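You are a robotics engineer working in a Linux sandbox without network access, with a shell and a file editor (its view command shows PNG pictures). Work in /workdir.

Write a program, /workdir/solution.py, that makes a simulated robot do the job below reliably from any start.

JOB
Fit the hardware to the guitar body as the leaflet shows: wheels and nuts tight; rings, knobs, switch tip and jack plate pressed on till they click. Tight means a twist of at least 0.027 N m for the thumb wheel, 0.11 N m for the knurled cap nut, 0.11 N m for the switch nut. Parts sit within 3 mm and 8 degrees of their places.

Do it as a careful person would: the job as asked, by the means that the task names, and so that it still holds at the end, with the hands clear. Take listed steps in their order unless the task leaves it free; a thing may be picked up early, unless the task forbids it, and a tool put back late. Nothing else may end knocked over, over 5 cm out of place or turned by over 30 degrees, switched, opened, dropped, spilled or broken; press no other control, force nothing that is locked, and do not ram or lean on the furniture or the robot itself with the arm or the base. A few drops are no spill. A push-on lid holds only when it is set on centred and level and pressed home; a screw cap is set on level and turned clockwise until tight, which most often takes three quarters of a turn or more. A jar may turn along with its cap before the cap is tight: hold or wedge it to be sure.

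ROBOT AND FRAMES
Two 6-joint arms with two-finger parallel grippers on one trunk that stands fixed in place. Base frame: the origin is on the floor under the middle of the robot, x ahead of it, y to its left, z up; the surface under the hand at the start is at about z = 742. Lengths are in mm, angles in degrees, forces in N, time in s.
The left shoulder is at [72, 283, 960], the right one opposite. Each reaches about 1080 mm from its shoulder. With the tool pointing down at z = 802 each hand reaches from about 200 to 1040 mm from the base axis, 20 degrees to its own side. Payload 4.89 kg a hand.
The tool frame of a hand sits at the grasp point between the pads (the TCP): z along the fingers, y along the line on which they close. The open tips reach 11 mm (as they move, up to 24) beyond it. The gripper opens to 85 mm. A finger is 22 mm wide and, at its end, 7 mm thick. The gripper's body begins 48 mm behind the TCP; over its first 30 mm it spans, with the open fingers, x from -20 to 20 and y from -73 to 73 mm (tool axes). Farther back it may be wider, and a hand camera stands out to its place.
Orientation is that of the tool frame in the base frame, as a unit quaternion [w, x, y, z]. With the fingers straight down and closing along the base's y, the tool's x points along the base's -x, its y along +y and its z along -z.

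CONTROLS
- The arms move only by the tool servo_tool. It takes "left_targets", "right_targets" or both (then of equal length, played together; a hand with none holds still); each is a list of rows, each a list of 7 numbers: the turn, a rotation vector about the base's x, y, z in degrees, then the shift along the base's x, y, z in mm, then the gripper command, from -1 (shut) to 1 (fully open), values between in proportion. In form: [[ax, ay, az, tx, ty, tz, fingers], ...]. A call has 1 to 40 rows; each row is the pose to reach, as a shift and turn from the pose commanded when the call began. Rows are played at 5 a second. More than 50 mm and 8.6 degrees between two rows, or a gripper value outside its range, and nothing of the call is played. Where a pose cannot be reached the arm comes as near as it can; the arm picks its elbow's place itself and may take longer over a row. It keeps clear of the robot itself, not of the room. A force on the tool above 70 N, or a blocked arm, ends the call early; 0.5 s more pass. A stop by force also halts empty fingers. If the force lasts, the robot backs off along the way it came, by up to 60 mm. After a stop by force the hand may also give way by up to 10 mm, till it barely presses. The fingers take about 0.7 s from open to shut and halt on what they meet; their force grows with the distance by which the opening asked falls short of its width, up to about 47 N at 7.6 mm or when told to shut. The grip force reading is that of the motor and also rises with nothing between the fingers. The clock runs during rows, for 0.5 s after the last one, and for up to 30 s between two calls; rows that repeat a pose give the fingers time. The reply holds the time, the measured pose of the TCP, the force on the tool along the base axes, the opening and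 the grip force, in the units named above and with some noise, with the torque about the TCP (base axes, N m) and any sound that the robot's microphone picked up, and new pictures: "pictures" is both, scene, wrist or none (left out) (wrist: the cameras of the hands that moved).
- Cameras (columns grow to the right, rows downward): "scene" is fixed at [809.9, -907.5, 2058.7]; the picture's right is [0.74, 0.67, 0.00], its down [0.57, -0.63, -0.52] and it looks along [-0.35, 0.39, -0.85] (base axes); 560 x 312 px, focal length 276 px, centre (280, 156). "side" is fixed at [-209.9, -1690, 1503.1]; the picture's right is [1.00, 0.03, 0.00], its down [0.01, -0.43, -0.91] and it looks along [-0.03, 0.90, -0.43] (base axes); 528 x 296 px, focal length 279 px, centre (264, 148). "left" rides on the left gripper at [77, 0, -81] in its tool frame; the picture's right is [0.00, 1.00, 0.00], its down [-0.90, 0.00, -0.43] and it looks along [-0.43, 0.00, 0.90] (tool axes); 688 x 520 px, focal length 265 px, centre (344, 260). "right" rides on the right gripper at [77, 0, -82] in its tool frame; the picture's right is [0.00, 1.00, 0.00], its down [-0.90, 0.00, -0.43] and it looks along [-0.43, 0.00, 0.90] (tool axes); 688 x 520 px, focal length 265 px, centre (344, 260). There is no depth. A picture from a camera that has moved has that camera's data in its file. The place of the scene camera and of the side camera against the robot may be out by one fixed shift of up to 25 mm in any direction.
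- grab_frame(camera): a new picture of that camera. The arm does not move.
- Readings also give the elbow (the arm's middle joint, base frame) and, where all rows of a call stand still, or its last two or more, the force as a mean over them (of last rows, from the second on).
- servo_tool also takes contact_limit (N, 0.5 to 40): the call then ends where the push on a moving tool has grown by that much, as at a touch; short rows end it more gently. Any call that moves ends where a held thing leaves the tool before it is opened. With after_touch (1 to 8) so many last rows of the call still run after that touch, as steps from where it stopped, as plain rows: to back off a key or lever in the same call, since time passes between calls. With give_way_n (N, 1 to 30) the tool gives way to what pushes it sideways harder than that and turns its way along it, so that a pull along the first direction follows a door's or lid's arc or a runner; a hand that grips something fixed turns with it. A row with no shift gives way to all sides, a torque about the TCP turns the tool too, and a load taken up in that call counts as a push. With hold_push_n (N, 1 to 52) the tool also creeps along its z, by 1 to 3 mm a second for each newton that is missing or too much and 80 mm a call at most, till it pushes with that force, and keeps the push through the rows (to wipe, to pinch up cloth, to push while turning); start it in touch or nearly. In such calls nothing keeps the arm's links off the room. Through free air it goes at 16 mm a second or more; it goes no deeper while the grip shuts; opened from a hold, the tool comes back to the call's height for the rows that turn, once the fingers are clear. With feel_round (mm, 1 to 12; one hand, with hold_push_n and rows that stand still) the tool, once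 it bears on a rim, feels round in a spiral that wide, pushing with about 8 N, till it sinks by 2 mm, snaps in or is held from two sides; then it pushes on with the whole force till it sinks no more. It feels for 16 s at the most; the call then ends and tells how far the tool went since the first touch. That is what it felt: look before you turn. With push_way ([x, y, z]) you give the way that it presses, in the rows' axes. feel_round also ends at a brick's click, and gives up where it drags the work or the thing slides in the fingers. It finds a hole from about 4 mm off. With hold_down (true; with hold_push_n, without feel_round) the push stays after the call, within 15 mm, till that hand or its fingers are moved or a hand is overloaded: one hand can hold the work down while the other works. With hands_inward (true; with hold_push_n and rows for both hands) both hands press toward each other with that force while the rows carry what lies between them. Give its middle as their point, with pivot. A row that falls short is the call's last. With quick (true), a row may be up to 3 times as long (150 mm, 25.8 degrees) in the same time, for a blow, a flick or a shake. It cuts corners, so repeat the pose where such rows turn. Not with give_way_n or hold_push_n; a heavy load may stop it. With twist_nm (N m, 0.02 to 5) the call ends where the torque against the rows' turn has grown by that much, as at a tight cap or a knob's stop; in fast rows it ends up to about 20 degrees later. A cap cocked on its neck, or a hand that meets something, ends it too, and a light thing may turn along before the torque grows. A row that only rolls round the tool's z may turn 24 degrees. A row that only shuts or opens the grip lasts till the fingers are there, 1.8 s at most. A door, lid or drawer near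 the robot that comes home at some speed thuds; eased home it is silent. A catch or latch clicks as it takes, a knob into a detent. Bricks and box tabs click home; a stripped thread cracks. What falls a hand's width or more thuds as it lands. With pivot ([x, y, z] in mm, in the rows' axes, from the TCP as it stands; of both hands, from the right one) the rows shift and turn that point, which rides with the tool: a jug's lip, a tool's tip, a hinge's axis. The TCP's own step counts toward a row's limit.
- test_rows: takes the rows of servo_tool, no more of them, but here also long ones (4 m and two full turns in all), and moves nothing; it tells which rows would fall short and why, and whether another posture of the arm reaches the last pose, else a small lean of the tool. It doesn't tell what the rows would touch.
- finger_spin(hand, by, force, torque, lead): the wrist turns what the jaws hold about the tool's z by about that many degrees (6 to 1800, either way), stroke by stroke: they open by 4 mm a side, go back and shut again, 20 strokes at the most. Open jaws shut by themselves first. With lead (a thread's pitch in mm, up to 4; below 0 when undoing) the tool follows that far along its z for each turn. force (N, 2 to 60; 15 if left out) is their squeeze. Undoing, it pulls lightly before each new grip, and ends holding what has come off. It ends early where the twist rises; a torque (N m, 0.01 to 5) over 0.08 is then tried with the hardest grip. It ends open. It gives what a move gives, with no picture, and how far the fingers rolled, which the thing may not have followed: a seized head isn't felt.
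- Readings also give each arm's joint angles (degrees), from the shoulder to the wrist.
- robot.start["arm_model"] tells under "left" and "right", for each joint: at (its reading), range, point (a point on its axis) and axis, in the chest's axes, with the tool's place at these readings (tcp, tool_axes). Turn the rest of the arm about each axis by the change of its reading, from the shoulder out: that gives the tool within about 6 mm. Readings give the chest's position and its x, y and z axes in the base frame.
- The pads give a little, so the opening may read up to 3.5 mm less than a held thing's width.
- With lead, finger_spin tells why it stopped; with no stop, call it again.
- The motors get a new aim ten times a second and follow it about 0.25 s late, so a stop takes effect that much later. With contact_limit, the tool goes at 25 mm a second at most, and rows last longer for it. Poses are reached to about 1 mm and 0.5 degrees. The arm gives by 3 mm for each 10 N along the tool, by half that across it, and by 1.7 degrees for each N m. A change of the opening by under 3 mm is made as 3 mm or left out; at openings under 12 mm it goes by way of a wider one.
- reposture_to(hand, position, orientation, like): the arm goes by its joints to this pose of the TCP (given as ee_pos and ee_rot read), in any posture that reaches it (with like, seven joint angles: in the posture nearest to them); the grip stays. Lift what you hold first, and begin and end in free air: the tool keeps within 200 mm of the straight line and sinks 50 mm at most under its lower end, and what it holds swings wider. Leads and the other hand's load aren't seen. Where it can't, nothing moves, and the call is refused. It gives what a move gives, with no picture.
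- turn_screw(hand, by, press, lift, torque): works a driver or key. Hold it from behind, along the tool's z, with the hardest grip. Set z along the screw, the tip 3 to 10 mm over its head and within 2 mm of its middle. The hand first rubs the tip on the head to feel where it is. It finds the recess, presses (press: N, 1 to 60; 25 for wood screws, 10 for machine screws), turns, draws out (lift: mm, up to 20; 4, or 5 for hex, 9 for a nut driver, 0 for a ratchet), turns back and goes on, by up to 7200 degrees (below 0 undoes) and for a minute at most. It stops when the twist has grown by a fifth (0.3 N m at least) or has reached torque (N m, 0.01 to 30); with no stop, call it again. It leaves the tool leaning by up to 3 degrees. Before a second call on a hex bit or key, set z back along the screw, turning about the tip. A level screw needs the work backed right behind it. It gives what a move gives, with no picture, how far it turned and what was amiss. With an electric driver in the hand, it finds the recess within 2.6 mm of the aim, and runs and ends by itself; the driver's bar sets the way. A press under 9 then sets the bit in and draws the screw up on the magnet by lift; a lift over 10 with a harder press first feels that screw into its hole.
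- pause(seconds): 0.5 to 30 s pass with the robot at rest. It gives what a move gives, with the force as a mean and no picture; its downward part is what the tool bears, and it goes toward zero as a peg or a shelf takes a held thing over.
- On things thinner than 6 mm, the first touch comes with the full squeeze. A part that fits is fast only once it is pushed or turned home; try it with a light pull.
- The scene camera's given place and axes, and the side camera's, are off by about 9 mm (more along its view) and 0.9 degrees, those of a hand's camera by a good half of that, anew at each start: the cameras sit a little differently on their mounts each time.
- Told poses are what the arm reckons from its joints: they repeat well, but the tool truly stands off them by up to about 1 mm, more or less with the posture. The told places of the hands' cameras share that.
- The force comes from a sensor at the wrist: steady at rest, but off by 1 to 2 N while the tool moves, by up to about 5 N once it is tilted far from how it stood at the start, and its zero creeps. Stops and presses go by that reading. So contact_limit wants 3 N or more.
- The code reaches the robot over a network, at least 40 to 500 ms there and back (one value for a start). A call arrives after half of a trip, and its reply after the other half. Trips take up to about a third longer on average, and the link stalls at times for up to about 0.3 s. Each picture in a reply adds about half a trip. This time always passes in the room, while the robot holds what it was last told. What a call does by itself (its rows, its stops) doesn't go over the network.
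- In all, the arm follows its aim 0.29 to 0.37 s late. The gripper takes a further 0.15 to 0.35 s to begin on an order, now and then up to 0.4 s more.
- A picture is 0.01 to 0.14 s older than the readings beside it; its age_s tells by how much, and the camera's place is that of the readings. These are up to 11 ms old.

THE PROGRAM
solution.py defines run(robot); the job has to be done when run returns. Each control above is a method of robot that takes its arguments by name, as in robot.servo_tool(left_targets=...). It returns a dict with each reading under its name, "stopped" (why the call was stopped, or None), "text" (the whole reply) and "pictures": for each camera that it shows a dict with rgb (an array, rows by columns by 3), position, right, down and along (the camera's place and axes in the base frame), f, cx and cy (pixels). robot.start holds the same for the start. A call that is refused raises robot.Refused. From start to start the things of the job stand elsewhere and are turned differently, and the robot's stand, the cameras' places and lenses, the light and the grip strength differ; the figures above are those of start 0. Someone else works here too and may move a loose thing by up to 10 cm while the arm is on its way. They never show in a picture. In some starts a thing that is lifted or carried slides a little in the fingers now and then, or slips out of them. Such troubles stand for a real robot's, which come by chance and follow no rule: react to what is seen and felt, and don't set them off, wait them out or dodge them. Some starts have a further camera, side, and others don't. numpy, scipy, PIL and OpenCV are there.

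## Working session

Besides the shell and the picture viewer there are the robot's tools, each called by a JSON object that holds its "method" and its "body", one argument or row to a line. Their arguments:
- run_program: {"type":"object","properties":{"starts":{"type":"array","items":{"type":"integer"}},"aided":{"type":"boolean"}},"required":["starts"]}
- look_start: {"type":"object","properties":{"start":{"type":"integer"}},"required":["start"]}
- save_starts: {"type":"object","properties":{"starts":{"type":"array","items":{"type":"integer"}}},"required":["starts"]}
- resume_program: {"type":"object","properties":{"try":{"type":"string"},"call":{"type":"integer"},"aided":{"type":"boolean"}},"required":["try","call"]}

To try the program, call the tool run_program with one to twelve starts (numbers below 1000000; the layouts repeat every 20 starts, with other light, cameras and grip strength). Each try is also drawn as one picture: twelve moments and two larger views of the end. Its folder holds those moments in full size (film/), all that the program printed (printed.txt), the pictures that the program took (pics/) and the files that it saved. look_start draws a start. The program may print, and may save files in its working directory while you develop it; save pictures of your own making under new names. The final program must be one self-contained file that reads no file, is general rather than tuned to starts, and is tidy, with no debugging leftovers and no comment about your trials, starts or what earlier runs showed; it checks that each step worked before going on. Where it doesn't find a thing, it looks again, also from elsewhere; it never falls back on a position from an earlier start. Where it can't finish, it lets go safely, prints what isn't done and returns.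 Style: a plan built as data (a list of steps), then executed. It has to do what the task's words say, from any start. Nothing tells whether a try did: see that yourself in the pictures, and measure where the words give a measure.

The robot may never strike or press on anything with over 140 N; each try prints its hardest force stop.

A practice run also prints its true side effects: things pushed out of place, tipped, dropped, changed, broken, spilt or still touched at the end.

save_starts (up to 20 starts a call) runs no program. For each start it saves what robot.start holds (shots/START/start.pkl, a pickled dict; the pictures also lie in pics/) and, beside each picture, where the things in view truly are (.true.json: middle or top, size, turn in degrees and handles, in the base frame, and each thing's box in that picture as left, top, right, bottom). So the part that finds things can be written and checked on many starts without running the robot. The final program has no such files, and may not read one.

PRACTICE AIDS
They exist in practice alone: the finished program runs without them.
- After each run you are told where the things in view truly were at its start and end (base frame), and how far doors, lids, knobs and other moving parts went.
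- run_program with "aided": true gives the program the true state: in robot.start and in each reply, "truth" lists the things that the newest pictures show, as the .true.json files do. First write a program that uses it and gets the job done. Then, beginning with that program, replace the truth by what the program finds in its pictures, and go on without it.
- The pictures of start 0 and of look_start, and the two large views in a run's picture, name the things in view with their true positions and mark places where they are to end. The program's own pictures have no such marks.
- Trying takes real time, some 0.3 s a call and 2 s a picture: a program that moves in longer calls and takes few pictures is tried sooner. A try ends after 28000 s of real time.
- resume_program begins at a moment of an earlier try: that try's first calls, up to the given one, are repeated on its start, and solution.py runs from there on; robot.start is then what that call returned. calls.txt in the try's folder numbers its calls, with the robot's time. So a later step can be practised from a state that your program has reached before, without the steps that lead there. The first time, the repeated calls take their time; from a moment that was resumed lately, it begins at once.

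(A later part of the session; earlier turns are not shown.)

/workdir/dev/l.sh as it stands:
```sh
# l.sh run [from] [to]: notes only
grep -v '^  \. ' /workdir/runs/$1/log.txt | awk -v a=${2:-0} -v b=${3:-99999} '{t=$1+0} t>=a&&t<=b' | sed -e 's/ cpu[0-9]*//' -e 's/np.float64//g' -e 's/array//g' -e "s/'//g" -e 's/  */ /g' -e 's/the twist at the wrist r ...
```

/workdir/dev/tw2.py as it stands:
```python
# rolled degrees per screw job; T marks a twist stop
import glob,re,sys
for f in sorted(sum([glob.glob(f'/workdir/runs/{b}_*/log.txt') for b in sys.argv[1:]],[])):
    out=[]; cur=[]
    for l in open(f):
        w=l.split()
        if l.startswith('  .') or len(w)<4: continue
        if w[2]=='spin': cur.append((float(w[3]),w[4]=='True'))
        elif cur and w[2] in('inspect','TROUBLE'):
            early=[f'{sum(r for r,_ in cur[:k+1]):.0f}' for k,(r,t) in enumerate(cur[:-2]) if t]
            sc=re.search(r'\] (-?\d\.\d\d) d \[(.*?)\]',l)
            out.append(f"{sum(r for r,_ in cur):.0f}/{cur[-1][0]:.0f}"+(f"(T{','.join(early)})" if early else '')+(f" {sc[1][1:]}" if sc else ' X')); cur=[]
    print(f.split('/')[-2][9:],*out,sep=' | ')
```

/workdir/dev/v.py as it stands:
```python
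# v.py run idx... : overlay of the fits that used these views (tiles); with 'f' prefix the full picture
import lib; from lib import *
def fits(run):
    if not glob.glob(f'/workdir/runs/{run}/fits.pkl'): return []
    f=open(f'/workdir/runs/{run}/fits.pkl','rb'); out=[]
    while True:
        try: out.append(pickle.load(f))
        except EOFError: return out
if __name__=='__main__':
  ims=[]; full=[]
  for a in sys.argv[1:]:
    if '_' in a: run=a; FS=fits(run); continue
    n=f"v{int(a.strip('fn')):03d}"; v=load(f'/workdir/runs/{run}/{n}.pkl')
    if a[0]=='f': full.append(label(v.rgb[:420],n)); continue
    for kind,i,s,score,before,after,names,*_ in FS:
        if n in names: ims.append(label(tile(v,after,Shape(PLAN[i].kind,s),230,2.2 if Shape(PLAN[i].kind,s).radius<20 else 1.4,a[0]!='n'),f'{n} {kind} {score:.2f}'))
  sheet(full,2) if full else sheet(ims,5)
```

{"method": "run_program", "body": {
  "starts": [907,917,922,924,925,927,928,930,932,935,936,938]
}}

```text
start 907: the program ran to its end; ended at 2271 s after 629 calls; force stops 0; side effects: none; picture: runs/025_start907/film.png
truly, at the start (base frame, mm): white pickup middle [856.0, -361.0, 766.0], turned -158.0 degrees; black pickup middle [674.0, -55.0, 771.0], turned 39.0 degrees; wide silver pickup middle [773.0, -300.0, 771.0], turned -46.0 degrees; guitar bridge middle [691.0, -166.0, 770.0], turned -39.0 degrees; tailpiece middle [650.0, -134.0, 771.0], turned -39.0 degrees; switch washer middle [218.0, -665.0, 765.0], turned -129.0 degrees; narrow pickup ring middle [886.0, -241.0, 767.0], turned -39.0 degrees; narrow pickup ring middle [839.0, -204.0, 767.0], turned -39.0 degrees; wide pickup ring middle [785.0, -161.0, 767.0], turned -39.0 degrees; thumb wheel middle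 [299.0, -564.0, 767.0], turned -129.0 degrees; knurled cap nut middle [349.0, -605.0, 772.0], turned -129.0 degrees; thumb wheel middle [258.0, -615.0, 767.0], turned -129.0 degrees; knurled cap nut middle [309.0, -655.0, 772.0], turned -129.0 degrees; black knob middle [400.0, -645.0, 772.0], turned -129.0 degrees; black knob middle [359.0, -695.0, 772.0], turned -129.0 degrees; cream knob middle [410.0, -735.0, 772.0], turned -129.0 degrees
truly, at the end (base frame, mm): white pickup middle [505.0, -499.0, 797.0], turned -127.0 degrees; black pickup middle [537.0, -456.0, 797.0], turned 53.0 degrees; wide silver pickup middle [573.0, -409.0, 797.0], turned -127.0 degrees; guitar bridge middle [602.0, -371.0, 813.0], turned -127.0 degrees; tailpiece middle [627.0, -339.0, 809.0], turned -127.0 degrees; switch washer middle [435.0, -460.0, 800.0], turned -119.0 degrees; narrow pickup ring middle [505.0, -499.0, 802.0], turned -127.0 degrees; narrow pickup ring middle [537.0, -456.0, 802.0], turned -127.0 degrees; wide pickup ring middle [573.0, -409.0, 802.0], turned -127.0 degrees; thumb wheel middle [631.0, -394.0, 804.0], turned -123.0 degrees; thumb wheel middle [573.0, -350.0, 804.0], turned -93.0 degrees; knurled cap nut middle [595.0, -314.0, 817.0], turned -44.0 degrees; black knob middle [534.0, -317.0, 811.0], turned -95.0 degrees; black knob middle [505.0, -354.0, 811.0], turned -68.0 degrees; cream knob middle [522.0, -277.0, 811.0], turned -96.0 degrees; cream knob middle [491.0, -314.0, 811.0], turned -68.0 degrees
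4 troubles; All parts are fitted.

start 917: the program ran to its end; ended at 1871 s after 566 calls; force stops 0; side effects: none; picture: runs/025_start917/film.png
truly, at the start (base frame, mm): white pickup middle [732.0, 234.0, 768.0], turned -116.0 degrees; black pickup middle [947.0, 266.0, 755.0], turned -116.0 degrees; wide silver pickup middle [808.0, 412.0, 755.0], turned 108.0 degrees; guitar bridge middle [675.0, 279.0, 767.0], turned -6.0 degrees; tailpiece middle [626.0, 284.0, 768.0], turned -6.0 degrees; switch washer middle [555.0, -372.0, 763.0], turned -96.0 degrees; narrow pickup ring middle [872.0, 320.0, 764.0], turned -6.0 degrees; narrow pickup ring middle [815.0, 325.0, 764.0], turned -6.0 degrees; wide pickup ring middle [750.0, 332.0, 764.0], turned -6.0 degrees; thumb wheel middle [567.0, -248.0, 764.0], turned -96.0 degrees; knurled cap nut middle [629.0, -254.0, 769.0], turned -96.0 degrees; thumb wheel middle [561.0, -310.0, 764.0], turned -96.0 degrees; knurled cap nut middle [622.0, -316.0, 769.0], turned -96.0 degrees; black knob middle [690.0, -260.0, 769.0], turned -96.0 degrees; black knob middle [684.0, -322.0, 769.0], turned -96.0 degrees; cream knob middle [752.0, -266.0, 769.0], turned -96.0 degrees
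truly, at the end (base frame, mm): white pickup middle [702.0, -89.0, 793.0], turned -96.0 degrees; black pickup middle [707.0, -38.0, 793.0], turned -95.0 degrees; wide silver pickup middle [712.0, 20.0, 793.0], turned 84.0 degrees; guitar bridge middle [717.0, 64.0, 808.0], turned -96.0 degrees; tailpiece middle [720.0, 104.0, 805.0], turned -95.0 degrees; switch washer middle [626.0, -93.0, 796.0], turned -71.0 degrees; narrow pickup ring middle [702.0, -89.0, 798.0], turned -95.0 degrees; narrow pickup ring middle [707.0, -37.0, 798.0], turned -95.0 degrees; wide pickup ring middle [712.0, 20.0, 798.0], turned -96.0 degrees; thumb wheel middle [752.0, 61.0, 800.0], turned -156.0 degrees; knurled cap nut middle [760.0, 101.0, 813.0], turned 109.0 degrees; thumb wheel middle [682.0, 68.0, 800.0], turned -168.0 degrees; black knob middle [633.0, 75.0, 807.0], turned -95.0 degrees; black knob middle [629.0, 30.0, 807.0], turned -65.0 degrees; cream knob middle [603.0, 101.0, 807.0], turned -114.0 degrees; cream knob middle [597.0, 56.0, 807.0], turned -65.0 degrees
0 troubles; All parts are fitted.

start 922: the program ran to its end; ended at 2554 s after 761 calls; force stops 2, the hardest at 70 N; side effects: none; picture: runs/025_start922/film.png
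truly, at the start (base frame, mm): white pickup middle [586.0, 306.0, 761.0], turned -83.0 degrees; black pickup middle [474.0, 185.0, 748.0], turned 4.0 degrees; wide silver pickup middle [760.0, 182.0, 761.0], turned 66.0 degrees; guitar bridge middle [598.0, 202.0, 760.0], turned 1.0 degrees; tailpiece middle [550.0, 202.0, 761.0], turned 1.0 degrees; switch washer middle [553.0, -437.0, 756.0], turned -89.0 degrees; narrow pickup ring middle [783.0, 263.0, 757.0], turned 1.0 degrees; narrow pickup ring middle [728.0, 262.0, 757.0], turned 1.0 degrees; wide pickup ring middle [664.0, 262.0, 757.0], turned 1.0 degrees; thumb wheel middle [551.0, -316.0, 757.0], turned -89.0 degrees; knurled cap nut middle [611.0, -316.0, 762.0], turned -89.0 degrees; thumb wheel middle [552.0, -377.0, 757.0], turned -89.0 degrees; knurled cap nut middle [612.0, -376.0, 762.0], turned -89.0 degrees; black knob middle [671.0, -315.0, 763.0], turned -89.0 degrees; black knob middle [672.0, -375.0, 763.0], turned -89.0 degrees; cream knob middle [732.0, -314.0, 763.0], turned -89.0 degrees
truly, at the end (base frame, mm): white pickup middle [663.0, -150.0, 785.0], turned -89.0 degrees; black pickup middle [662.0, -99.0, 785.0], turned 91.0 degrees; wide silver pickup middle [661.0, -44.0, 785.0], turned 91.0 degrees; guitar bridge middle [661.0, 0.0, 800.0], turned 91.0 degrees; tailpiece middle [660.0, 39.0, 797.0], turned 91.0 degrees; switch washer middle [590.0, -161.0, 788.0], turned -60.0 degrees; narrow pickup ring middle [663.0, -149.0, 790.0], turned 91.0 degrees; narrow pickup ring middle [662.0, -99.0, 790.0], turned 91.0 degrees; wide pickup ring middle [661.0, -44.0, 790.0], turned 91.0 degrees; thumb wheel middle [695.0, 0.0, 793.0], turned -40.0 degrees; knurled cap nut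 middle [698.0, 39.0, 805.0], turned 56.0 degrees; thumb wheel middle [627.0, -1.0, 793.0], turned -47.0 degrees; knurled cap nut middle [623.0, 38.0, 805.0], turned 90.0 degrees; black knob middle [580.0, 2.0, 799.0], turned -89.0 degrees; black knob middle [580.0, -43.0, 799.0], turned -57.0 degrees; cream knob middle [548.0, 23.0, 799.0], turned -40.0 degrees
4 troubles; All parts are fitted.

start 924: the program ran to its end; ended at 2367 s after 666 calls; force stops 0; side effects: none; picture: runs/025_start924/film.png
truly, at the start (base frame, mm): white pickup middle [850.0, 257.0, 747.0], turned 179.0 degrees; black pickup middle [714.0, 339.0, 742.0], turned 65.0 degrees; wide silver pickup middle [549.0, 288.0, 761.0], turned -41.0 degrees; guitar bridge middle [587.0, 198.0, 760.0], turned -3.0 degrees; tailpiece middle [536.0, 201.0, 761.0], turned -3.0 degrees; switch washer middle [491.0, -473.0, 755.0], turned -93.0 degrees; narrow pickup ring middle [787.0, 248.0, 757.0], turned -3.0 degrees; narrow pickup ring middle [728.0, 252.0, 757.0], turned -3.0 degrees; wide pickup ring middle [661.0, 256.0, 757.0], turned -3.0 degrees; thumb wheel middle [498.0, -346.0, 757.0], turned -93.0 degrees; knurled cap nut middle [562.0, -350.0, 761.0], turned -93.0 degrees; thumb wheel middle [494.0, -410.0, 757.0], turned -93.0 degrees; knurled cap nut middle [558.0, -413.0, 761.0], turned -93.0 degrees; black knob middle [625.0, -353.0, 762.0], turned -93.0 degrees; black knob middle [621.0, -417.0, 762.0], turned -93.0 degrees; cream knob middle [689.0, -357.0, 762.0], turned -93.0 degrees
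truly, at the end (base frame, mm): white pickup middle [629.0, -177.0, 786.0], turned -93.0 degrees; black pickup middle [632.0, -124.0, 786.0], turned 87.0 degrees; wide silver pickup middle [635.0, -66.0, 786.0], turned -93.0 degrees; guitar bridge middle [638.0, -19.0, 802.0], turned 87.0 degrees; tailpiece middle [640.0, 22.0, 799.0], turned 87.0 degrees; switch washer middle [551.0, -184.0, 789.0], turned -74.0 degrees; narrow pickup ring middle [629.0, -177.0, 791.0], turned -93.0 degrees; narrow pickup ring middle [632.0, -124.0, 791.0], turned -93.0 degrees; wide pickup ring middle [635.0, -65.0, 791.0], turned -93.0 degrees; thumb wheel middle [674.0, -21.0, 794.0], turned -135.0 degrees; knurled cap nut middle [680.0, 19.0, 806.0], turned 174.0 degrees; thumb wheel middle [602.0, -17.0, 794.0], turned -136.0 degrees; black knob middle [552.0, -11.0, 800.0], turned -92.0 degrees; black knob middle [549.0, -58.0, 800.0], turned -65.0 degrees; cream knob middle [520.0, 14.0, 800.0], turned -63.0 degrees; cream knob middle [516.0, -33.0, 800.0], turned -32.0 degrees
0 troubles; All parts are fitted.

start 925: the program ran to its end; ended at 8024 s after 3189 calls; force stops 0; side effects: none; picture: runs/025_start925/film.png
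truly, at the start (base frame, mm): white pickup middle [771.0, -426.0, 762.0], turned -156.0 degrees; black pickup middle [654.0, -345.0, 767.0], turned 102.0 degrees; wide silver pickup middle [543.0, -138.0, 760.0], turned -30.0 degrees; guitar bridge middle [608.0, -246.0, 766.0], turned -38.0 degrees; tailpiece middle [570.0, -216.0, 767.0], turned -38.0 degrees; switch washer middle [167.0, -720.0, 762.0], turned -128.0 degrees; narrow pickup ring middle [793.0, -315.0, 763.0], turned -38.0 degrees; narrow pickup ring middle [748.0, -281.0, 763.0], turned -38.0 degrees; wide pickup ring middle [698.0, -241.0, 763.0], turned -38.0 degrees; thumb wheel middle [242.0, -624.0, 763.0], turned -128.0 degrees; knurled cap nut middle [290.0, -662.0, 768.0], turned -128.0 degrees; thumb wheel middle [204.0, -672.0, 763.0], turned -128.0 degrees; knurled cap nut middle [252.0, -709.0, 768.0], turned -128.0 degrees; black knob middle [338.0, -699.0, 768.0], turned -128.0 degrees; black knob middle [300.0, -747.0, 768.0], turned -128.0 degrees; cream knob middle [385.0, -736.0, 768.0], turned -128.0 degrees
truly, at the end (base frame, mm): white pickup middle [437.0, -563.0, 791.0], turned -128.0 degrees; black pickup middle [468.0, -523.0, 791.0], turned 53.0 degrees; wide silver pickup middle [502.0, -478.0, 791.0], turned -127.0 degrees; guitar bridge middle [529.0, -443.0, 806.0], turned -128.0 degrees; tailpiece middle [553.0, -412.0, 803.0], turned -127.0 degrees; narrow pickup ring middle [484.0, -511.0, 802.0], turned -127.0 degrees; narrow pickup ring middle [468.0, -523.0, 796.0], turned -128.0 degrees; wide pickup ring middle [502.0, -478.0, 796.0], turned -127.0 degrees; thumb wheel middle [556.0, -465.0, 799.0], turned -52.0 degrees; knurled cap nut middle [583.0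, -436.0, 811.0], turned 144.0 degrees; thumb wheel middle [501.0, -423.0, 799.0], turned -51.0 degrees; knurled cap nut middle [522.0, -389.0, 811.0], turned 172.0 degrees; black knob middle [338.0, -699.0, 768.0], turned -128.0 degrees; black knob middle [300.0, -747.0, 768.0], turned -128.0 degrees; cream knob middle [386.0, -736.0, 768.0], turned -128.0 degrees; cream knob middle [348.0, -784.0, 768.0], turned -128.0 degrees
15 troubles; Stopped: the narrow ring could not be fitted. Not fitted: narrow ring, jack plate, switch washer, switch nut, switch tip, cream knob, cr

start 927: the program ran to its end; ended at 2511 s after 650 calls; force stops 0; side effects: none; picture: runs/025_start927/film.png
truly, at the start (base frame, mm): white pickup middle [856.0, -361.0, 766.0], turned -158.0 degrees; black pickup middle [674.0, -55.0, 771.0], turned 39.0 degrees; wide silver pickup middle [773.0, -300.0, 771.0], turned -46.0 degrees; guitar bridge middle [691.0, -166.0, 770.0], turned -39.0 degrees; tailpiece middle [650.0, -134.0, 771.0], turned -39.0 degrees; switch washer middle [218.0, -665.0, 765.0], turned -129.0 degrees; narrow pickup ring middle [886.0, -241.0, 767.0], turned -39.0 degrees; narrow pickup ring middle [839.0, -204.0, 767.0], turned -39.0 degrees; wide pickup ring middle [785.0, -161.0, 767.0], turned -39.0 degrees; thumb wheel middle [299.0, -564.0, 767.0], turned -129.0 degrees; knurled cap nut middle [349.0, -605.0, 772.0], turned -129.0 degrees; thumb wheel middle [258.0, -615.0, 767.0], turned -129.0 degrees; knurled cap nut middle [309.0, -655.0, 772.0], turned -129.0 degrees; black knob middle [400.0, -645.0, 772.0], turned -129.0 degrees; black knob middle [359.0, -695.0, 772.0], turned -129.0 degrees; cream knob middle [450.0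, -685.0, 772.0], turned -129.0 degrees
truly, at the end (base frame, mm): white pickup middle [507.0, -500.0, 797.0], turned -129.0 degrees; black pickup middle [540.0, -458.0, 797.0], turned 51.0 degrees; wide silver pickup middle [577.0, -412.0, 797.0], turned -129.0 degrees; guitar bridge middle [606.0, -375.0, 813.0], turned -129.0 degrees; tailpiece middle [633.0, -343.0, 809.0], turned -129.0 degrees; switch washer middle [438.0, -461.0, 800.0], turned -61.0 degrees; narrow pickup ring middle [507.0, -500.0, 802.0], turned -129.0 degrees; narrow pickup ring middle [540.0, -459.0, 802.0], turned -128.0 degrees; wide pickup ring middle [577.0, -412.0, 802.0], turned -128.0 degrees; thumb wheel middle [635.0, -399.0, 804.0], turned -128.0 degrees; thumb wheel middle [578.0, -353.0, 804.0], turned -95.0 degrees; knurled cap nut middle [601.0, -318.0, 817.0], turned -75.0 degrees; black knob middle [540.0, -319.0, 811.0], turned -97.0 degrees; black knob middle [510.0, -356.0, 811.0], turned -101.0 degrees; cream knob middle [529.0, -279.0, 811.0], turned -67.0 degrees; cream knob middle [497.0, -315.0, 811.0], turned -71.0 degrees
1 troubles; All parts are fitted.

start 928: the program ran to its end; ended at 2095 s after 615 calls; force stops 0; side effects: none; picture: runs/025_start928/film.png
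truly, at the start (base frame, mm): white pickup middle [821.0, 235.0, 758.0], turned 105.0 degrees; black pickup middle [890.0, 326.0, 745.0], turned 107.0 degrees; wide silver pickup middle [709.0, 209.0, 758.0], turned 3.0 degrees; guitar bridge middle [639.0, 250.0, 757.0], turned 3.0 degrees; tailpiece middle [590.0, 247.0, 758.0], turned 3.0 degrees; switch washer middle [619.0, -398.0, 752.0], turned -87.0 degrees; narrow pickup ring middle [824.0, 319.0, 754.0], turned 3.0 degrees; narrow pickup ring middle [768.0, 316.0, 754.0], turned 3.0 degrees; wide pickup ring middle [703.0, 313.0, 754.0], turned 3.0 degrees; thumb wheel middle [612.0, -277.0, 754.0], turned -87.0 degrees; knurled cap nut middle [673.0, -273.0, 759.0], turned -87.0 degrees; thumb wheel middle [616.0, -337.0, 754.0], turned -87.0 degrees; knurled cap nut middle [676.0, -334.0, 759.0], turned -87.0 degrees; black knob middle [734.0, -270.0, 759.0], turned -87.0 degrees; black knob middle [737.0, -331.0, 759.0], turned -87.0 degrees; cream knob middle [795.0, -267.0, 759.0], turned -87.0 degrees
truly, at the end (base frame, mm): white pickup middle [720.0, -104.0, 782.0], turned 94.0 degrees; black pickup middle [717.0, -54.0, 782.0], turned 94.0 degrees; wide silver pickup middle [712.0, 2.0, 782.0], turned 94.0 degrees; guitar bridge middle [709.0, 47.0, 797.0], turned 94.0 degrees; tailpiece middle [706.0, 85.0, 794.0], turned 94.0 degrees; switch washer middle [647.0, -121.0, 785.0], turned -60.0 degrees; narrow pickup ring middle [720.0, -104.0, 787.0], turned 94.0 degrees; narrow pickup ring middle [716.0, -54.0, 787.0], turned 95.0 degrees; wide pickup ring middle [712.0, 2.0, 787.0], turned 94.0 degrees; thumb wheel middle [744.0, 49.0, 790.0], turned 157.0 degrees; knurled cap nut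 middle [745.0, 88.0, 802.0], turned 21.0 degrees; thumb wheel middle [675.0, 44.0, 790.0], turned 158.0 degrees; black knob middle [627.0, 43.0, 796.0], turned -86.0 degrees; black knob middle [630.0, -2.0, 796.0], turned -86.0 degrees; cream knob middle [593.0, 63.0, 796.0], turned -55.0 degrees; cream knob middle [595.0, 18.0, 796.0], turned -56.0 degrees
0 troubles; All parts are fitted.

start 930: the program ran to its end; ended at 2648 s after 756 calls; force stops 0; side effects: none; picture: runs/025_start930/film.png
truly, at the start (base frame, mm): white pickup middle [858.0, 247.0, 750.0], turned -3.0 degrees; black pickup middle [881.0, 301.0, 754.0], turned -65.0 degrees; wide silver pickup middle [544.0, 371.0, 768.0], turned -16.0 degrees; guitar bridge middle [602.0, 269.0, 767.0], turned 0.0 degrees; tailpiece middle [553.0, 269.0, 767.0], turned 0.0 degrees; switch washer middle [550.0, -383.0, 762.0], turned -90.0 degrees; narrow pickup ring middle [792.0, 330.0, 764.0], turned 0.0 degrees; narrow pickup ring middle [735.0, 330.0, 764.0], turned 0.0 degrees; wide pickup ring middle [670.0, 329.0, 764.0], turned 0.0 degrees; thumb wheel middle [550.0, -260.0, 764.0], turned -90.0 degrees; knurled cap nut middle [611.0, -260.0, 768.0], turned -90.0 degrees; thumb wheel middle [550.0, -322.0, 764.0], turned -90.0 degrees; knurled cap nut middle [611.0, -321.0, 768.0], turned -90.0 degrees; black knob middle [672.0, -260.0, 769.0], turned -90.0 degrees; black knob middle [673.0, -321.0, 769.0], turned -90.0 degrees; cream knob middle [734.0, -259.0, 769.0], turned -90.0 degrees
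truly, at the end (base frame, mm): white pickup middle [666.0, -89.0, 792.0], turned 90.0 degrees; black pickup middle [665.0, -38.0, 792.0], turned -90.0 degrees; wide silver pickup middle [665.0, 19.0, 792.0], turned -89.0 degrees; guitar bridge middle [665.0, 64.0, 807.0], turned 90.0 degrees; tailpiece middle [664.0, 103.0, 804.0], turned 90.0 degrees; switch washer middle [591.0, -100.0, 795.0], turned -110.0 degrees; narrow pickup ring middle [665.0, -89.0, 797.0], turned -90.0 degrees; narrow pickup ring middle [665.0, -38.0, 797.0], turned -89.0 degrees; wide pickup ring middle [665.0, 19.0, 797.0], turned -89.0 degrees; thumb wheel middle [700.0, 64.0, 800.0], turned 156.0 degrees; knurled cap nut middle [703.0, 103.0, 812.0], turned -18.0 degrees; thumb wheel middle [630.0, 63.0, 800.0], turned 162.0 degrees; knurled cap nut middle [626.0, 103.0, 812.0], turned -15.0 degrees; black knob middle [582.0, 66.0, 806.0], turned -89.0 degrees; black knob middle [582.0, 20.0, 806.0], turned -59.0 degrees; cream knob middle [549.0, 88.0, 806.0], turned -60.0 degrees
2 troubles; All parts are fitted.

start 932: the program ran to its end; ended at 2763 s after 730 calls; force stops 0; side effects: none; picture: runs/025_start932/film.png
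truly, at the start (base frame, mm): white pickup middle [860.0, 319.0, 745.0], turned 113.0 degrees; black pickup middle [874.0, 221.0, 745.0], turned 92.0 degrees; wide silver pickup middle [801.0, 398.0, 745.0], turned 101.0 degrees; guitar bridge middle [599.0, 250.0, 757.0], turned 2.0 degrees; tailpiece middle [548.0, 248.0, 758.0], turned 2.0 degrees; switch washer middle [565.0, -425.0, 752.0], turned -88.0 degrees; narrow pickup ring middle [793.0, 318.0, 754.0], turned 2.0 degrees; narrow pickup ring middle [734.0, 316.0, 754.0], turned 2.0 degrees; wide pickup ring middle [667.0, 314.0, 754.0], turned 2.0 degrees; thumb wheel middle [561.0, -298.0, 754.0], turned -88.0 degrees; knurled cap nut middle [624.0, -296.0, 759.0], turned -88.0 degrees; thumb wheel middle [563.0, -361.0, 754.0], turned -88.0 degrees; knurled cap nut middle [626.0, -359.0, 759.0], turned -88.0 degrees; black knob middle [687.0, -293.0, 759.0], turned -88.0 degrees; black knob middle [690.0, -357.0, 759.0], turned -88.0 degrees; cream knob middle [751.0, -291.0, 759.0], turned -88.0 degrees
truly, at the end (base frame, mm): white pickup middle [676.0, -118.0, 784.0], turned 92.0 degrees; black pickup middle [674.0, -65.0, 784.0], turned -88.0 degrees; wide silver pickup middle [673.0, -7.0, 784.0], turned 91.0 degrees; guitar bridge middle [671.0, 39.0, 799.0], turned 92.0 degrees; tailpiece middle [669.0, 80.0, 796.0], turned 92.0 degrees; switch washer middle [599.0, -132.0, 787.0], turned -77.0 degrees; narrow pickup ring middle [676.0, -118.0, 788.0], turned -88.0 degrees; narrow pickup ring middle [674.0, -65.0, 788.0], turned 92.0 degrees; wide pickup ring middle [672.0, -7.0, 788.0], turned 90.0 degrees; thumb wheel middle [707.0, 40.0, 791.0], turned 140.0 degrees; knurled cap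 nut middle [709.0, 81.0, 804.0], turned 130.0 degrees; thumb wheel middle [635.0, 38.0, 791.0], turned -162.0 degrees; black knob middle [585.0, 39.0, 798.0], turned -56.0 degrees; black knob middle [586.0, -8.0, 798.0], turned -57.0 degrees; cream knob middle [551.0, 61.0, 798.0], turned -58.0 degrees; cream knob middle [550.0, 14.0, 798.0], turned -58.0 degrees
3 troubles; All parts are fitted.

start 935: the program ran to its end; ended at 2149 s after 639 calls; force stops 0; side effects: none; picture: runs/025_start935/film.png
truly, at the start (base frame, mm): white pickup middle [734.0, 328.0, 756.0], turned -107.0 degrees; black pickup middle [555.0, 196.0, 770.0], turned -163.0 degrees; wide silver pickup middle [892.0, 157.0, 765.0], turned -47.0 degrees; guitar bridge middle [640.0, 182.0, 769.0], turned 5.0 degrees; tailpiece middle [589.0, 177.0, 770.0], turned 5.0 degrees; switch washer middle [644.0, -493.0, 764.0], turned -85.0 degrees; narrow pickup ring middle [829.0, 261.0, 766.0], turned 5.0 degrees; narrow pickup ring middle [771.0, 256.0, 766.0], turned 5.0 degrees; wide pickup ring middle [704.0, 250.0, 766.0], turned 5.0 degrees; thumb wheel middle [632.0, -367.0, 766.0], turned -85.0 degrees; knurled cap nut middle [695.0, -361.0, 771.0], turned -85.0 degrees; thumb wheel middle [638.0, -430.0, 766.0], turned -85.0 degrees; knurled cap nut middle [701.0, -424.0, 771.0], turned -85.0 degrees; black knob middle [758.0, -355.0, 771.0], turned -85.0 degrees; black knob middle [764.0, -418.0, 771.0], turned -85.0 degrees; cream knob middle [821.0, -350.0, 771.0], turned -85.0 degrees
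truly, at the end (base frame, mm): white pickup middle [737.0, -180.0, 795.0], turned -85.0 degrees; black pickup middle [733.0, -127.0, 795.0], turned -85.0 degrees; wide silver pickup middle [727.0, -69.0, 795.0], turned 95.0 degrees; guitar bridge middle [724.0, -23.0, 811.0], turned 95.0 degrees; tailpiece middle [720.0, 18.0, 808.0], turned 95.0 degrees; switch washer middle [661.0, -197.0, 798.0], turned -56.0 degrees; narrow pickup ring middle [737.0, -180.0, 800.0], turned 95.0 degrees; narrow pickup ring middle [732.0, -127.0, 800.0], turned 95.0 degrees; wide pickup ring middle [727.0, -69.0, 800.0], turned 95.0 degrees; thumb wheel middle [760.0, -20.0, 803.0], turned 73.0 degrees; knurled cap nut middle [760.0, 21.0, 816.0], turned -45.0 degrees; thumb wheel middle [688.0, -26.0, 803.0], turned 97.0 degrees; knurled cap nut middle [680.0, 14.0, 815.0], turned -14.0 degrees; black knob middle [638.0, -27.0, 809.0], turned -53.0 degrees; black knob middle [642.0, -74.0, 809.0], turned -55.0 degrees; cream knob middle [603.0, -7.0, 809.0], turned -55.0 degrees
1 troubles; All parts are fitted.

start 936: the program ran to its end; ended at 2099 s after 663 calls; force stops 0; side effects: none; picture: runs/025_start936/film.png
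truly, at the start (base frame, mm): white pickup middle [926.0, 251.0, 754.0], turned -165.0 degrees; black pickup middle [822.0, 250.0, 768.0], turned -89.0 degrees; wide silver pickup middle [720.0, 229.0, 768.0], turned 6.0 degrees; guitar bridge middle [645.0, 268.0, 767.0], turned 6.0 degrees; tailpiece middle [595.0, 262.0, 768.0], turned 6.0 degrees; switch washer middle [660.0, -405.0, 762.0], turned -84.0 degrees; narrow pickup ring middle [833.0, 349.0, 764.0], turned 6.0 degrees; narrow pickup ring middle [775.0, 343.0, 764.0], turned 6.0 degrees; wide pickup ring middle [708.0, 336.0, 764.0], turned 6.0 degrees; thumb wheel middle [646.0, -279.0, 764.0], turned -84.0 degrees; knurled cap nut middle [709.0, -272.0, 769.0], turned -84.0 degrees; thumb wheel middle [653.0, -342.0, 764.0], turned -84.0 degrees; knurled cap nut middle [716.0, -335.0, 769.0], turned -84.0 degrees; black knob middle [772.0, -266.0, 769.0], turned -84.0 degrees; black knob middle [779.0, -328.0, 769.0], turned -84.0 degrees; cream knob middle [835.0, -259.0, 769.0], turned -84.0 degrees
truly, at the end (base frame, mm): white pickup middle [747.0, -92.0, 793.0], turned -84.0 degrees; black pickup middle [741.0, -39.0, 793.0], turned -84.0 degrees; wide silver pickup middle [735.0, 18.0, 793.0], turned 96.0 degrees; guitar bridge middle [730.0, 64.0, 809.0], turned 96.0 degrees; tailpiece middle [725.0, 104.0, 806.0], turned 96.0 degrees; switch washer middle [672.0, -112.0, 796.0], turned -55.0 degrees; narrow pickup ring middle [747.0, -92.0, 798.0], turned 96.0 degrees; narrow pickup ring middle [741.0, -40.0, 798.0], turned 96.0 degrees; wide pickup ring middle [735.0, 18.0, 798.0], turned 96.0 degrees; thumb wheel middle [766.0, 68.0, 801.0], turned -145.0 degrees; knurled cap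 nut middle [765.0, 109.0, 813.0], turned -83.0 degrees; thumb wheel middle [694.0, 60.0, 801.0], turned 173.0 degrees; black knob middle [645.0, 57.0, 807.0], turned -84.0 degrees; black knob middle [650.0, 11.0, 807.0], turned -33.0 degrees; cream knob middle [609.0, 77.0, 807.0], turned -54.0 degrees; cream knob middle [612.0, 30.0, 807.0], turned -54.0 degrees
2 troubles; All parts are fitted.

start 938: the program ran to its end; ended at 2135 s after 601 calls; force stops 0; side effects: none; picture: runs/025_start938/film.png
truly, at the start (base frame, mm): white pickup middle [764.0, 268.0, 760.0], turned 0.0 degrees; black pickup middle [708.0, 269.0, 760.0], turned 0.0 degrees; wide silver pickup middle [838.0, 323.0, 747.0], turned -90.0 degrees; guitar bridge middle [577.0, 314.0, 759.0], turned 0.0 degrees; tailpiece middle [528.0, 314.0, 759.0], turned 0.0 degrees; switch washer middle [519.0, -329.0, 754.0], turned -90.0 degrees; narrow pickup ring middle [764.0, 372.0, 756.0], turned 0.0 degrees; narrow pickup ring middle [708.0, 372.0, 756.0], turned 0.0 degrees; wide pickup ring middle [644.0, 372.0, 756.0], turned 0.0 degrees; thumb wheel middle [519.0, -208.0, 756.0], turned -90.0 degrees; knurled cap nut middle [580.0, -208.0, 760.0], turned -90.0 degrees; thumb wheel middle [519.0, -269.0, 756.0], turned -90.0 degrees; knurled cap nut middle [580.0, -269.0, 760.0], turned -90.0 degrees; black knob middle [641.0, -209.0, 761.0], turned -90.0 degrees; black knob middle [640.0, -269.0, 761.0], turned -90.0 degrees; cream knob middle [701.0, -209.0, 761.0], turned -90.0 degrees
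truly, at the end (base frame, mm): white pickup middle [636.0, -41.0, 784.0], turned 90.0 degrees; black pickup middle [637.0, 9.0, 784.0], turned 89.0 degrees; wide silver pickup middle [638.0, 65.0, 784.0], turned -91.0 degrees; guitar bridge middle [638.0, 110.0, 799.0], turned -91.0 degrees; tailpiece middle [638.0, 149.0, 796.0], turned -90.0 degrees; switch washer middle [563.0, -51.0, 787.0], turned -68.0 degrees; narrow pickup ring middle [637.0, -41.0, 788.0], turned -90.0 degrees; narrow pickup ring middle [637.0, 10.0, 788.0], turned -91.0 degrees; wide pickup ring middle [638.0, 66.0, 788.0], turned -90.0 degrees; thumb wheel middle [672.0, 109.0, 791.0], turned 24.0 degrees; knurled cap nut middle [677.0, 148.0, 803.0], turned -100.0 degrees; thumb wheel middle [603.0, 110.0, 791.0], turned 24.0 degrees; black knob middle [556.0, 113.0, 797.0], turned -93.0 degrees; black knob middle [555.0, 68.0, 797.0], turned -92.0 degrees; cream knob middle [524.0, 136.0, 797.0], turned -61.0 degrees; cream knob middle [522.0, 91.0, 797.0], turned -63.0 degrees
0 troubles; All parts are fitted.
```

```bash
cd /workdir/dev
python3 tw2.py 025; for r in 907 922 925 927 930 932 935 936; do echo -n "$r: "; grep TROUBLE ../runs/025_start$r/log.txt | cut -d' ' -f4- | uniq -c | sed 's/  */ /g; s/the //g' | tr '\n' ';'; echo; done; sh l.sh 025_start925 1500 3000 120 | grep -v others | sed -n '/narrow ring slipped/,$p' | grep -v 'leads \[\]' | tail -n +1 | head -22
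```

```text
907 | 1171/0 .50 | 1145/1 .53 | 63/63 X | 274/274 X | 2012/11 .41 | 77/77 X | 2306/8 .47 | 2107/0 .55
917 | 896/1 .50 | 890/1 .51 | 2006/14 .46 | 2054/1 .52 | 2344/9 .53
922 | 1124/0 .50 | 1136/1 .50 | 1970/0 .51 | 2082/0 .55 | 1880/0 .56
924 | 1230/1 .49 | 1230/1 .50 | 1862/1 .63 | 1942/14 .51 | 1711/20 .60
925 | 1113/1 .52 | 1114/1 .52 | 2249/1 .54 | 2201/0 .61
927 | 1172/1 .47 | 1144/1 .50 | 2342/0 .50 | 2307/0 .46 | 2261/0 .56
928 | 961/1 .55 | 961/1 .56 | 2421/1 .56 | 2463/1 .54 | 2158/1 .56
930 | 946/1 .54 | 947/8 .56 | 2443/0 .56 | 2327/0 .43 | 2145/18 .53
932 | 1240/1 .52 | 1263/1 .47 | 2376/1 .55 | 2211/0 .62 | 2395/13 .57
935 | 1012/1 .55 | 946/1 .59 | 1725/0 .57 | 1716/0 .54 | 1750/0 .56
936 | 898/7 .52 | 899/8 .52 | 1780/0 .55 | 1711/0 .46 | 1755/13 .53
938 | 1051/1 .54 | 1051/1 .57 | 1863/1 .50 | 1687/0 .49 | 2326/0 .58
907:  2 cap nut went stiff before it could be down; 1 cap nut is not where it was; 1 cap nut went stiff before it could be down;
922:  1 black pickup slipped out of hand; 1 white pickup slipped out of hand; 1 wide ring slipped out of hand; 1 jack plate slipped out of hand;
925:  1 narrow ring slipped out of hand; 6 no hand can get at narrow ring; 7 narrow ring was not found;
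927:  1 jack plate slipped out of hand;
930:  1 tailpiece slipped out of hand; 1 cap nut slipped out of hand;
932:  1 silver pickup slipped out of hand; 1 wide ring is not where it was; 1 narrow ring is not where it was;
935:  1 wide ring slipped out of hand;
936:  1 thumb wheel slipped out of hand; 1 bridge slipped out of hand;
```

```bash
cd /workdir/dev; sh l.sh 025_start925 1200 9000 120 | grep -v -E 'others|leads|STEP| body ' | sed -n '/narrow ring slipped/,$p' | head -8; n=$(sh l.sh 025_start925 1200 9000 120 | grep -B1 'no hand' | head -1 | grep -o 'v[0-9][0-9]*' | tr -d v); echo $n; python3 v.py 025_start925 $n $(for k in $n; do echo n$k; done); grep -h -B2 '70 N' ../runs/025_start922/log.txt | cut -c1-150
```

```text
1326s TROUBLE the narrow ring slipped out of the hand
1337s inspect narrow ring [v097, v098] 0.21 d [ 0.08 0.02 -1.18] lean 0.0
1337s inspect narrow ring [v097, v098] 0.13 d [-0.58 1.32 3.89] lean 0.0
1337s inspect narrow ring [v097, v098] 0.07 d [-0.61 0.39 3.86] lean 0.0
1371s examine narrow ring [v102, v103, v104] 0.46 d [0. 0. 0.] lean 24.5
1382s inspect narrow ring [v105, v106] 0.82 d [0.03 0.01 0.17] lean 23.8
1382s TROUBLE no hand can get at the narrow ring
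1424s examine narrow ring [v111, v112, v113] 0.38 d [0. 0. 0.] lean 24.4
105 106
  . 1614.2 l [663.6 261.3 777.1] [  0.   -0.3 -88.9] F [-1.  -0.4  0.2] M [ 0.03 -0.09  0.02] w 46.4 46.8 
1614s cpu93 took wide ring 46.4 46.266 1.445 True [ 0.04  0.3  -0.16] bite 3.424 lean 0 off 0
  . 1615.6 l [663.3 261.3 780.6] [  0.   -0.3 -88.9] F [-1.1 -0.4  0.5] M [ 0.02 -0.12  0.02] w 46.4 0.0 stopped in row 4 (left hand): the force on th
  . 1617.4 l [663.8 261.5 778.1] [ -0.4   0.3 -88.9] F [-0.6 -1.   1.6] M [0.09 0.02 0.01] w 0.0 38.5 stopped in row 2 (left hand): the force on the t
```

View /tmp/a.png

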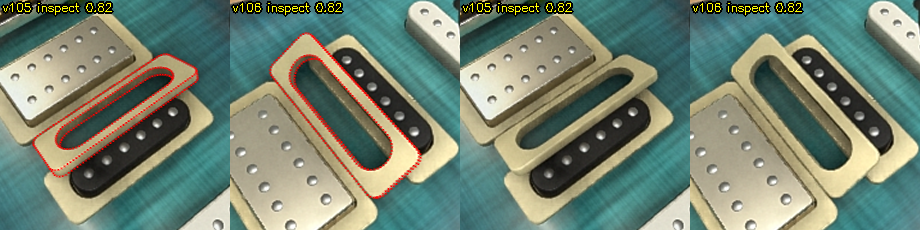

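```bash
cd /workdir; grep -h -E 'GAVEUP' runs/01[89]_*/log.txt runs/02*/log.txt -H | cut -d/ -f2- | sed 's/.log.txt//; s/ cpu[0-9]*//; s/_start/:/' | cut -c1-70 | tr '\n' ';'; echo; grep -E 'no hand can' runs/01[789]_*/log.txt runs/02*/log.txt | sed 's/.log.txt.*get at the//; s/runs.//; s/_start/:/' | uniq -c | sed 's/  */ /g' | tr '\n' ';'; echo; sed -n '/^class Prism/,$p' src/10_geometry.py | grep -v '^$' | sed -n '1,62p'
```

```text
 1 017:408 bridge; 8 018:506 switch nut; 2 018:514 switch nut; 3 020:703 black pickup; 3 020:714 black pickup; 3 023:917 thumb wheel; 6 025:925 narrow ring;
class Prism(namedtuple('Prism', 'half_x half_y corner low high x y hollow')):
    """A rounded rectangle drawn out along z: a block, a cylinder, or a hole of that form."""
    @property
    def bounds(self):
        return np.array([(self.x - self.half_x, self.y - self.half_y, self.low),
                         (self.x + self.half_x, self.y + self.half_y, self.high)])
    def distance(self, points):
        """About how far the points lie outside (below zero: inside)."""
        dx = np.abs(points[..., 0] - self.x) - (self.half_x - self.corner)
        dy = np.abs(points[..., 1] - self.y) - (self.half_y - self.corner)
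        side = (np.sqrt(np.maximum(dx, 0) ** 2 + np.maximum(dy, 0) ** 2)
                + np.minimum(np.maximum(dx, dy), 0) - self.corner)
        return np.maximum(side, np.maximum(self.low - points[..., 2], points[..., 2] - self.high))
    def rim(self, spacing):
        """Points round the cross-section, and the outward normals there."""
        core = np.array([self.half_x, self.half_y]) - self.corner
        points, normals = [], []
        signs = np.array([(1, 1), (-1, 1), (-1, -1), (1, -1), (1, 1)])
        for k in range(4):
            count = max(int(round(self.corner * np.pi / 2 / spacing)), 1 if core.max() > 0 else 3)
            around = (k + (np.arange(count) + 0.5) / count) * np.pi / 2
            out = np.c_[np.cos(around), np.sin(around)]
            points.append(core * signs[k] + self.corner * out)
            normals.append(out)
            side = core * (signs[k + 1] - signs[k])
            count = int(round(length(side) / spacing))
            out = (signs[k] + signs[k + 1]) / 2
            points.append(core * signs[k] + self.corner * out + np.outer(np.arange(count) + 0.5, side) / max(count, 1))
            normals.append(np.tile(out, (count, 1)))
        return np.vstack(points) + (self.x, self.y), np.vstack(normals)
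    @functools.lru_cache(None)
    def corners(self):
        """A few points whose hull is about the prism."""
        around = np.radians([90 * quarter + step for quarter in range(4) for step in (0.01, 22.5, 45, 67.5, 89.99)])
        out = np.c_[np.cos(around), np.sin(around)]
        ring = np.sign(out) * (self.half_x - self.corner, self.half_y - self.corner) + self.corner * out
        return np.array([(x + self.x, y + self.y, z) for x, y in ring for z in (self.low, self.high)])
    def flanks(self, eye, spacing):
        """Points on the two upright lines along which the prism is seen edge-on."""
        core = np.array([self.half_x, self.half_y]) - self.corner
        eye = eye[:2] - (self.x, self.y)
        count = int((self.high - self.low) / spacing)
        heights = self.low + (np.arange(count) + 0.5) / max(count, 1) * (self.high - self.low)
        lines = [np.empty((0, 3))]
        for sx, sy in itertools.product((1, -1), repeat=2):
            towards = eye - core * (sx, sy)
            reach = np.hypot(*towards)
            if count and reach > self.corner + 1:
                for way in (1, -1):
                    around = np.arctan2(towards[1], towards[0]) + way * np.arccos(self.corner / reach)
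                    out = np.array([np.cos(around), np.sin(around)])
                    if out[0] * sx >= 0 and out[1] * sy >= 0:
                        foot = core * (sx, sy) + self.corner * out + (self.x, self.y)
                        lines.append(np.c_[np.tile(foot, (count, 1)), heights])
        return np.vstack(lines)
def block(size_x, size_y, corner, low, high, x=0.0, y=0.0, hollow=False):
    return Prism(size_x / 2, size_y / 2, min(corner, size_x / 2, size_y / 2), low, high, x, y, hollow)
def disc(diameter, low, high, x=0.0, y=0.0, hollow=False):
    return block(diameter, diameter, diameter, low, high, x, y, hollow)
class Solid:
    """Prisms less the hollow ones, with the edges that a camera sees of them."""
    def __init__(self, prisms, scale=1.0, spacing=1.5):
```

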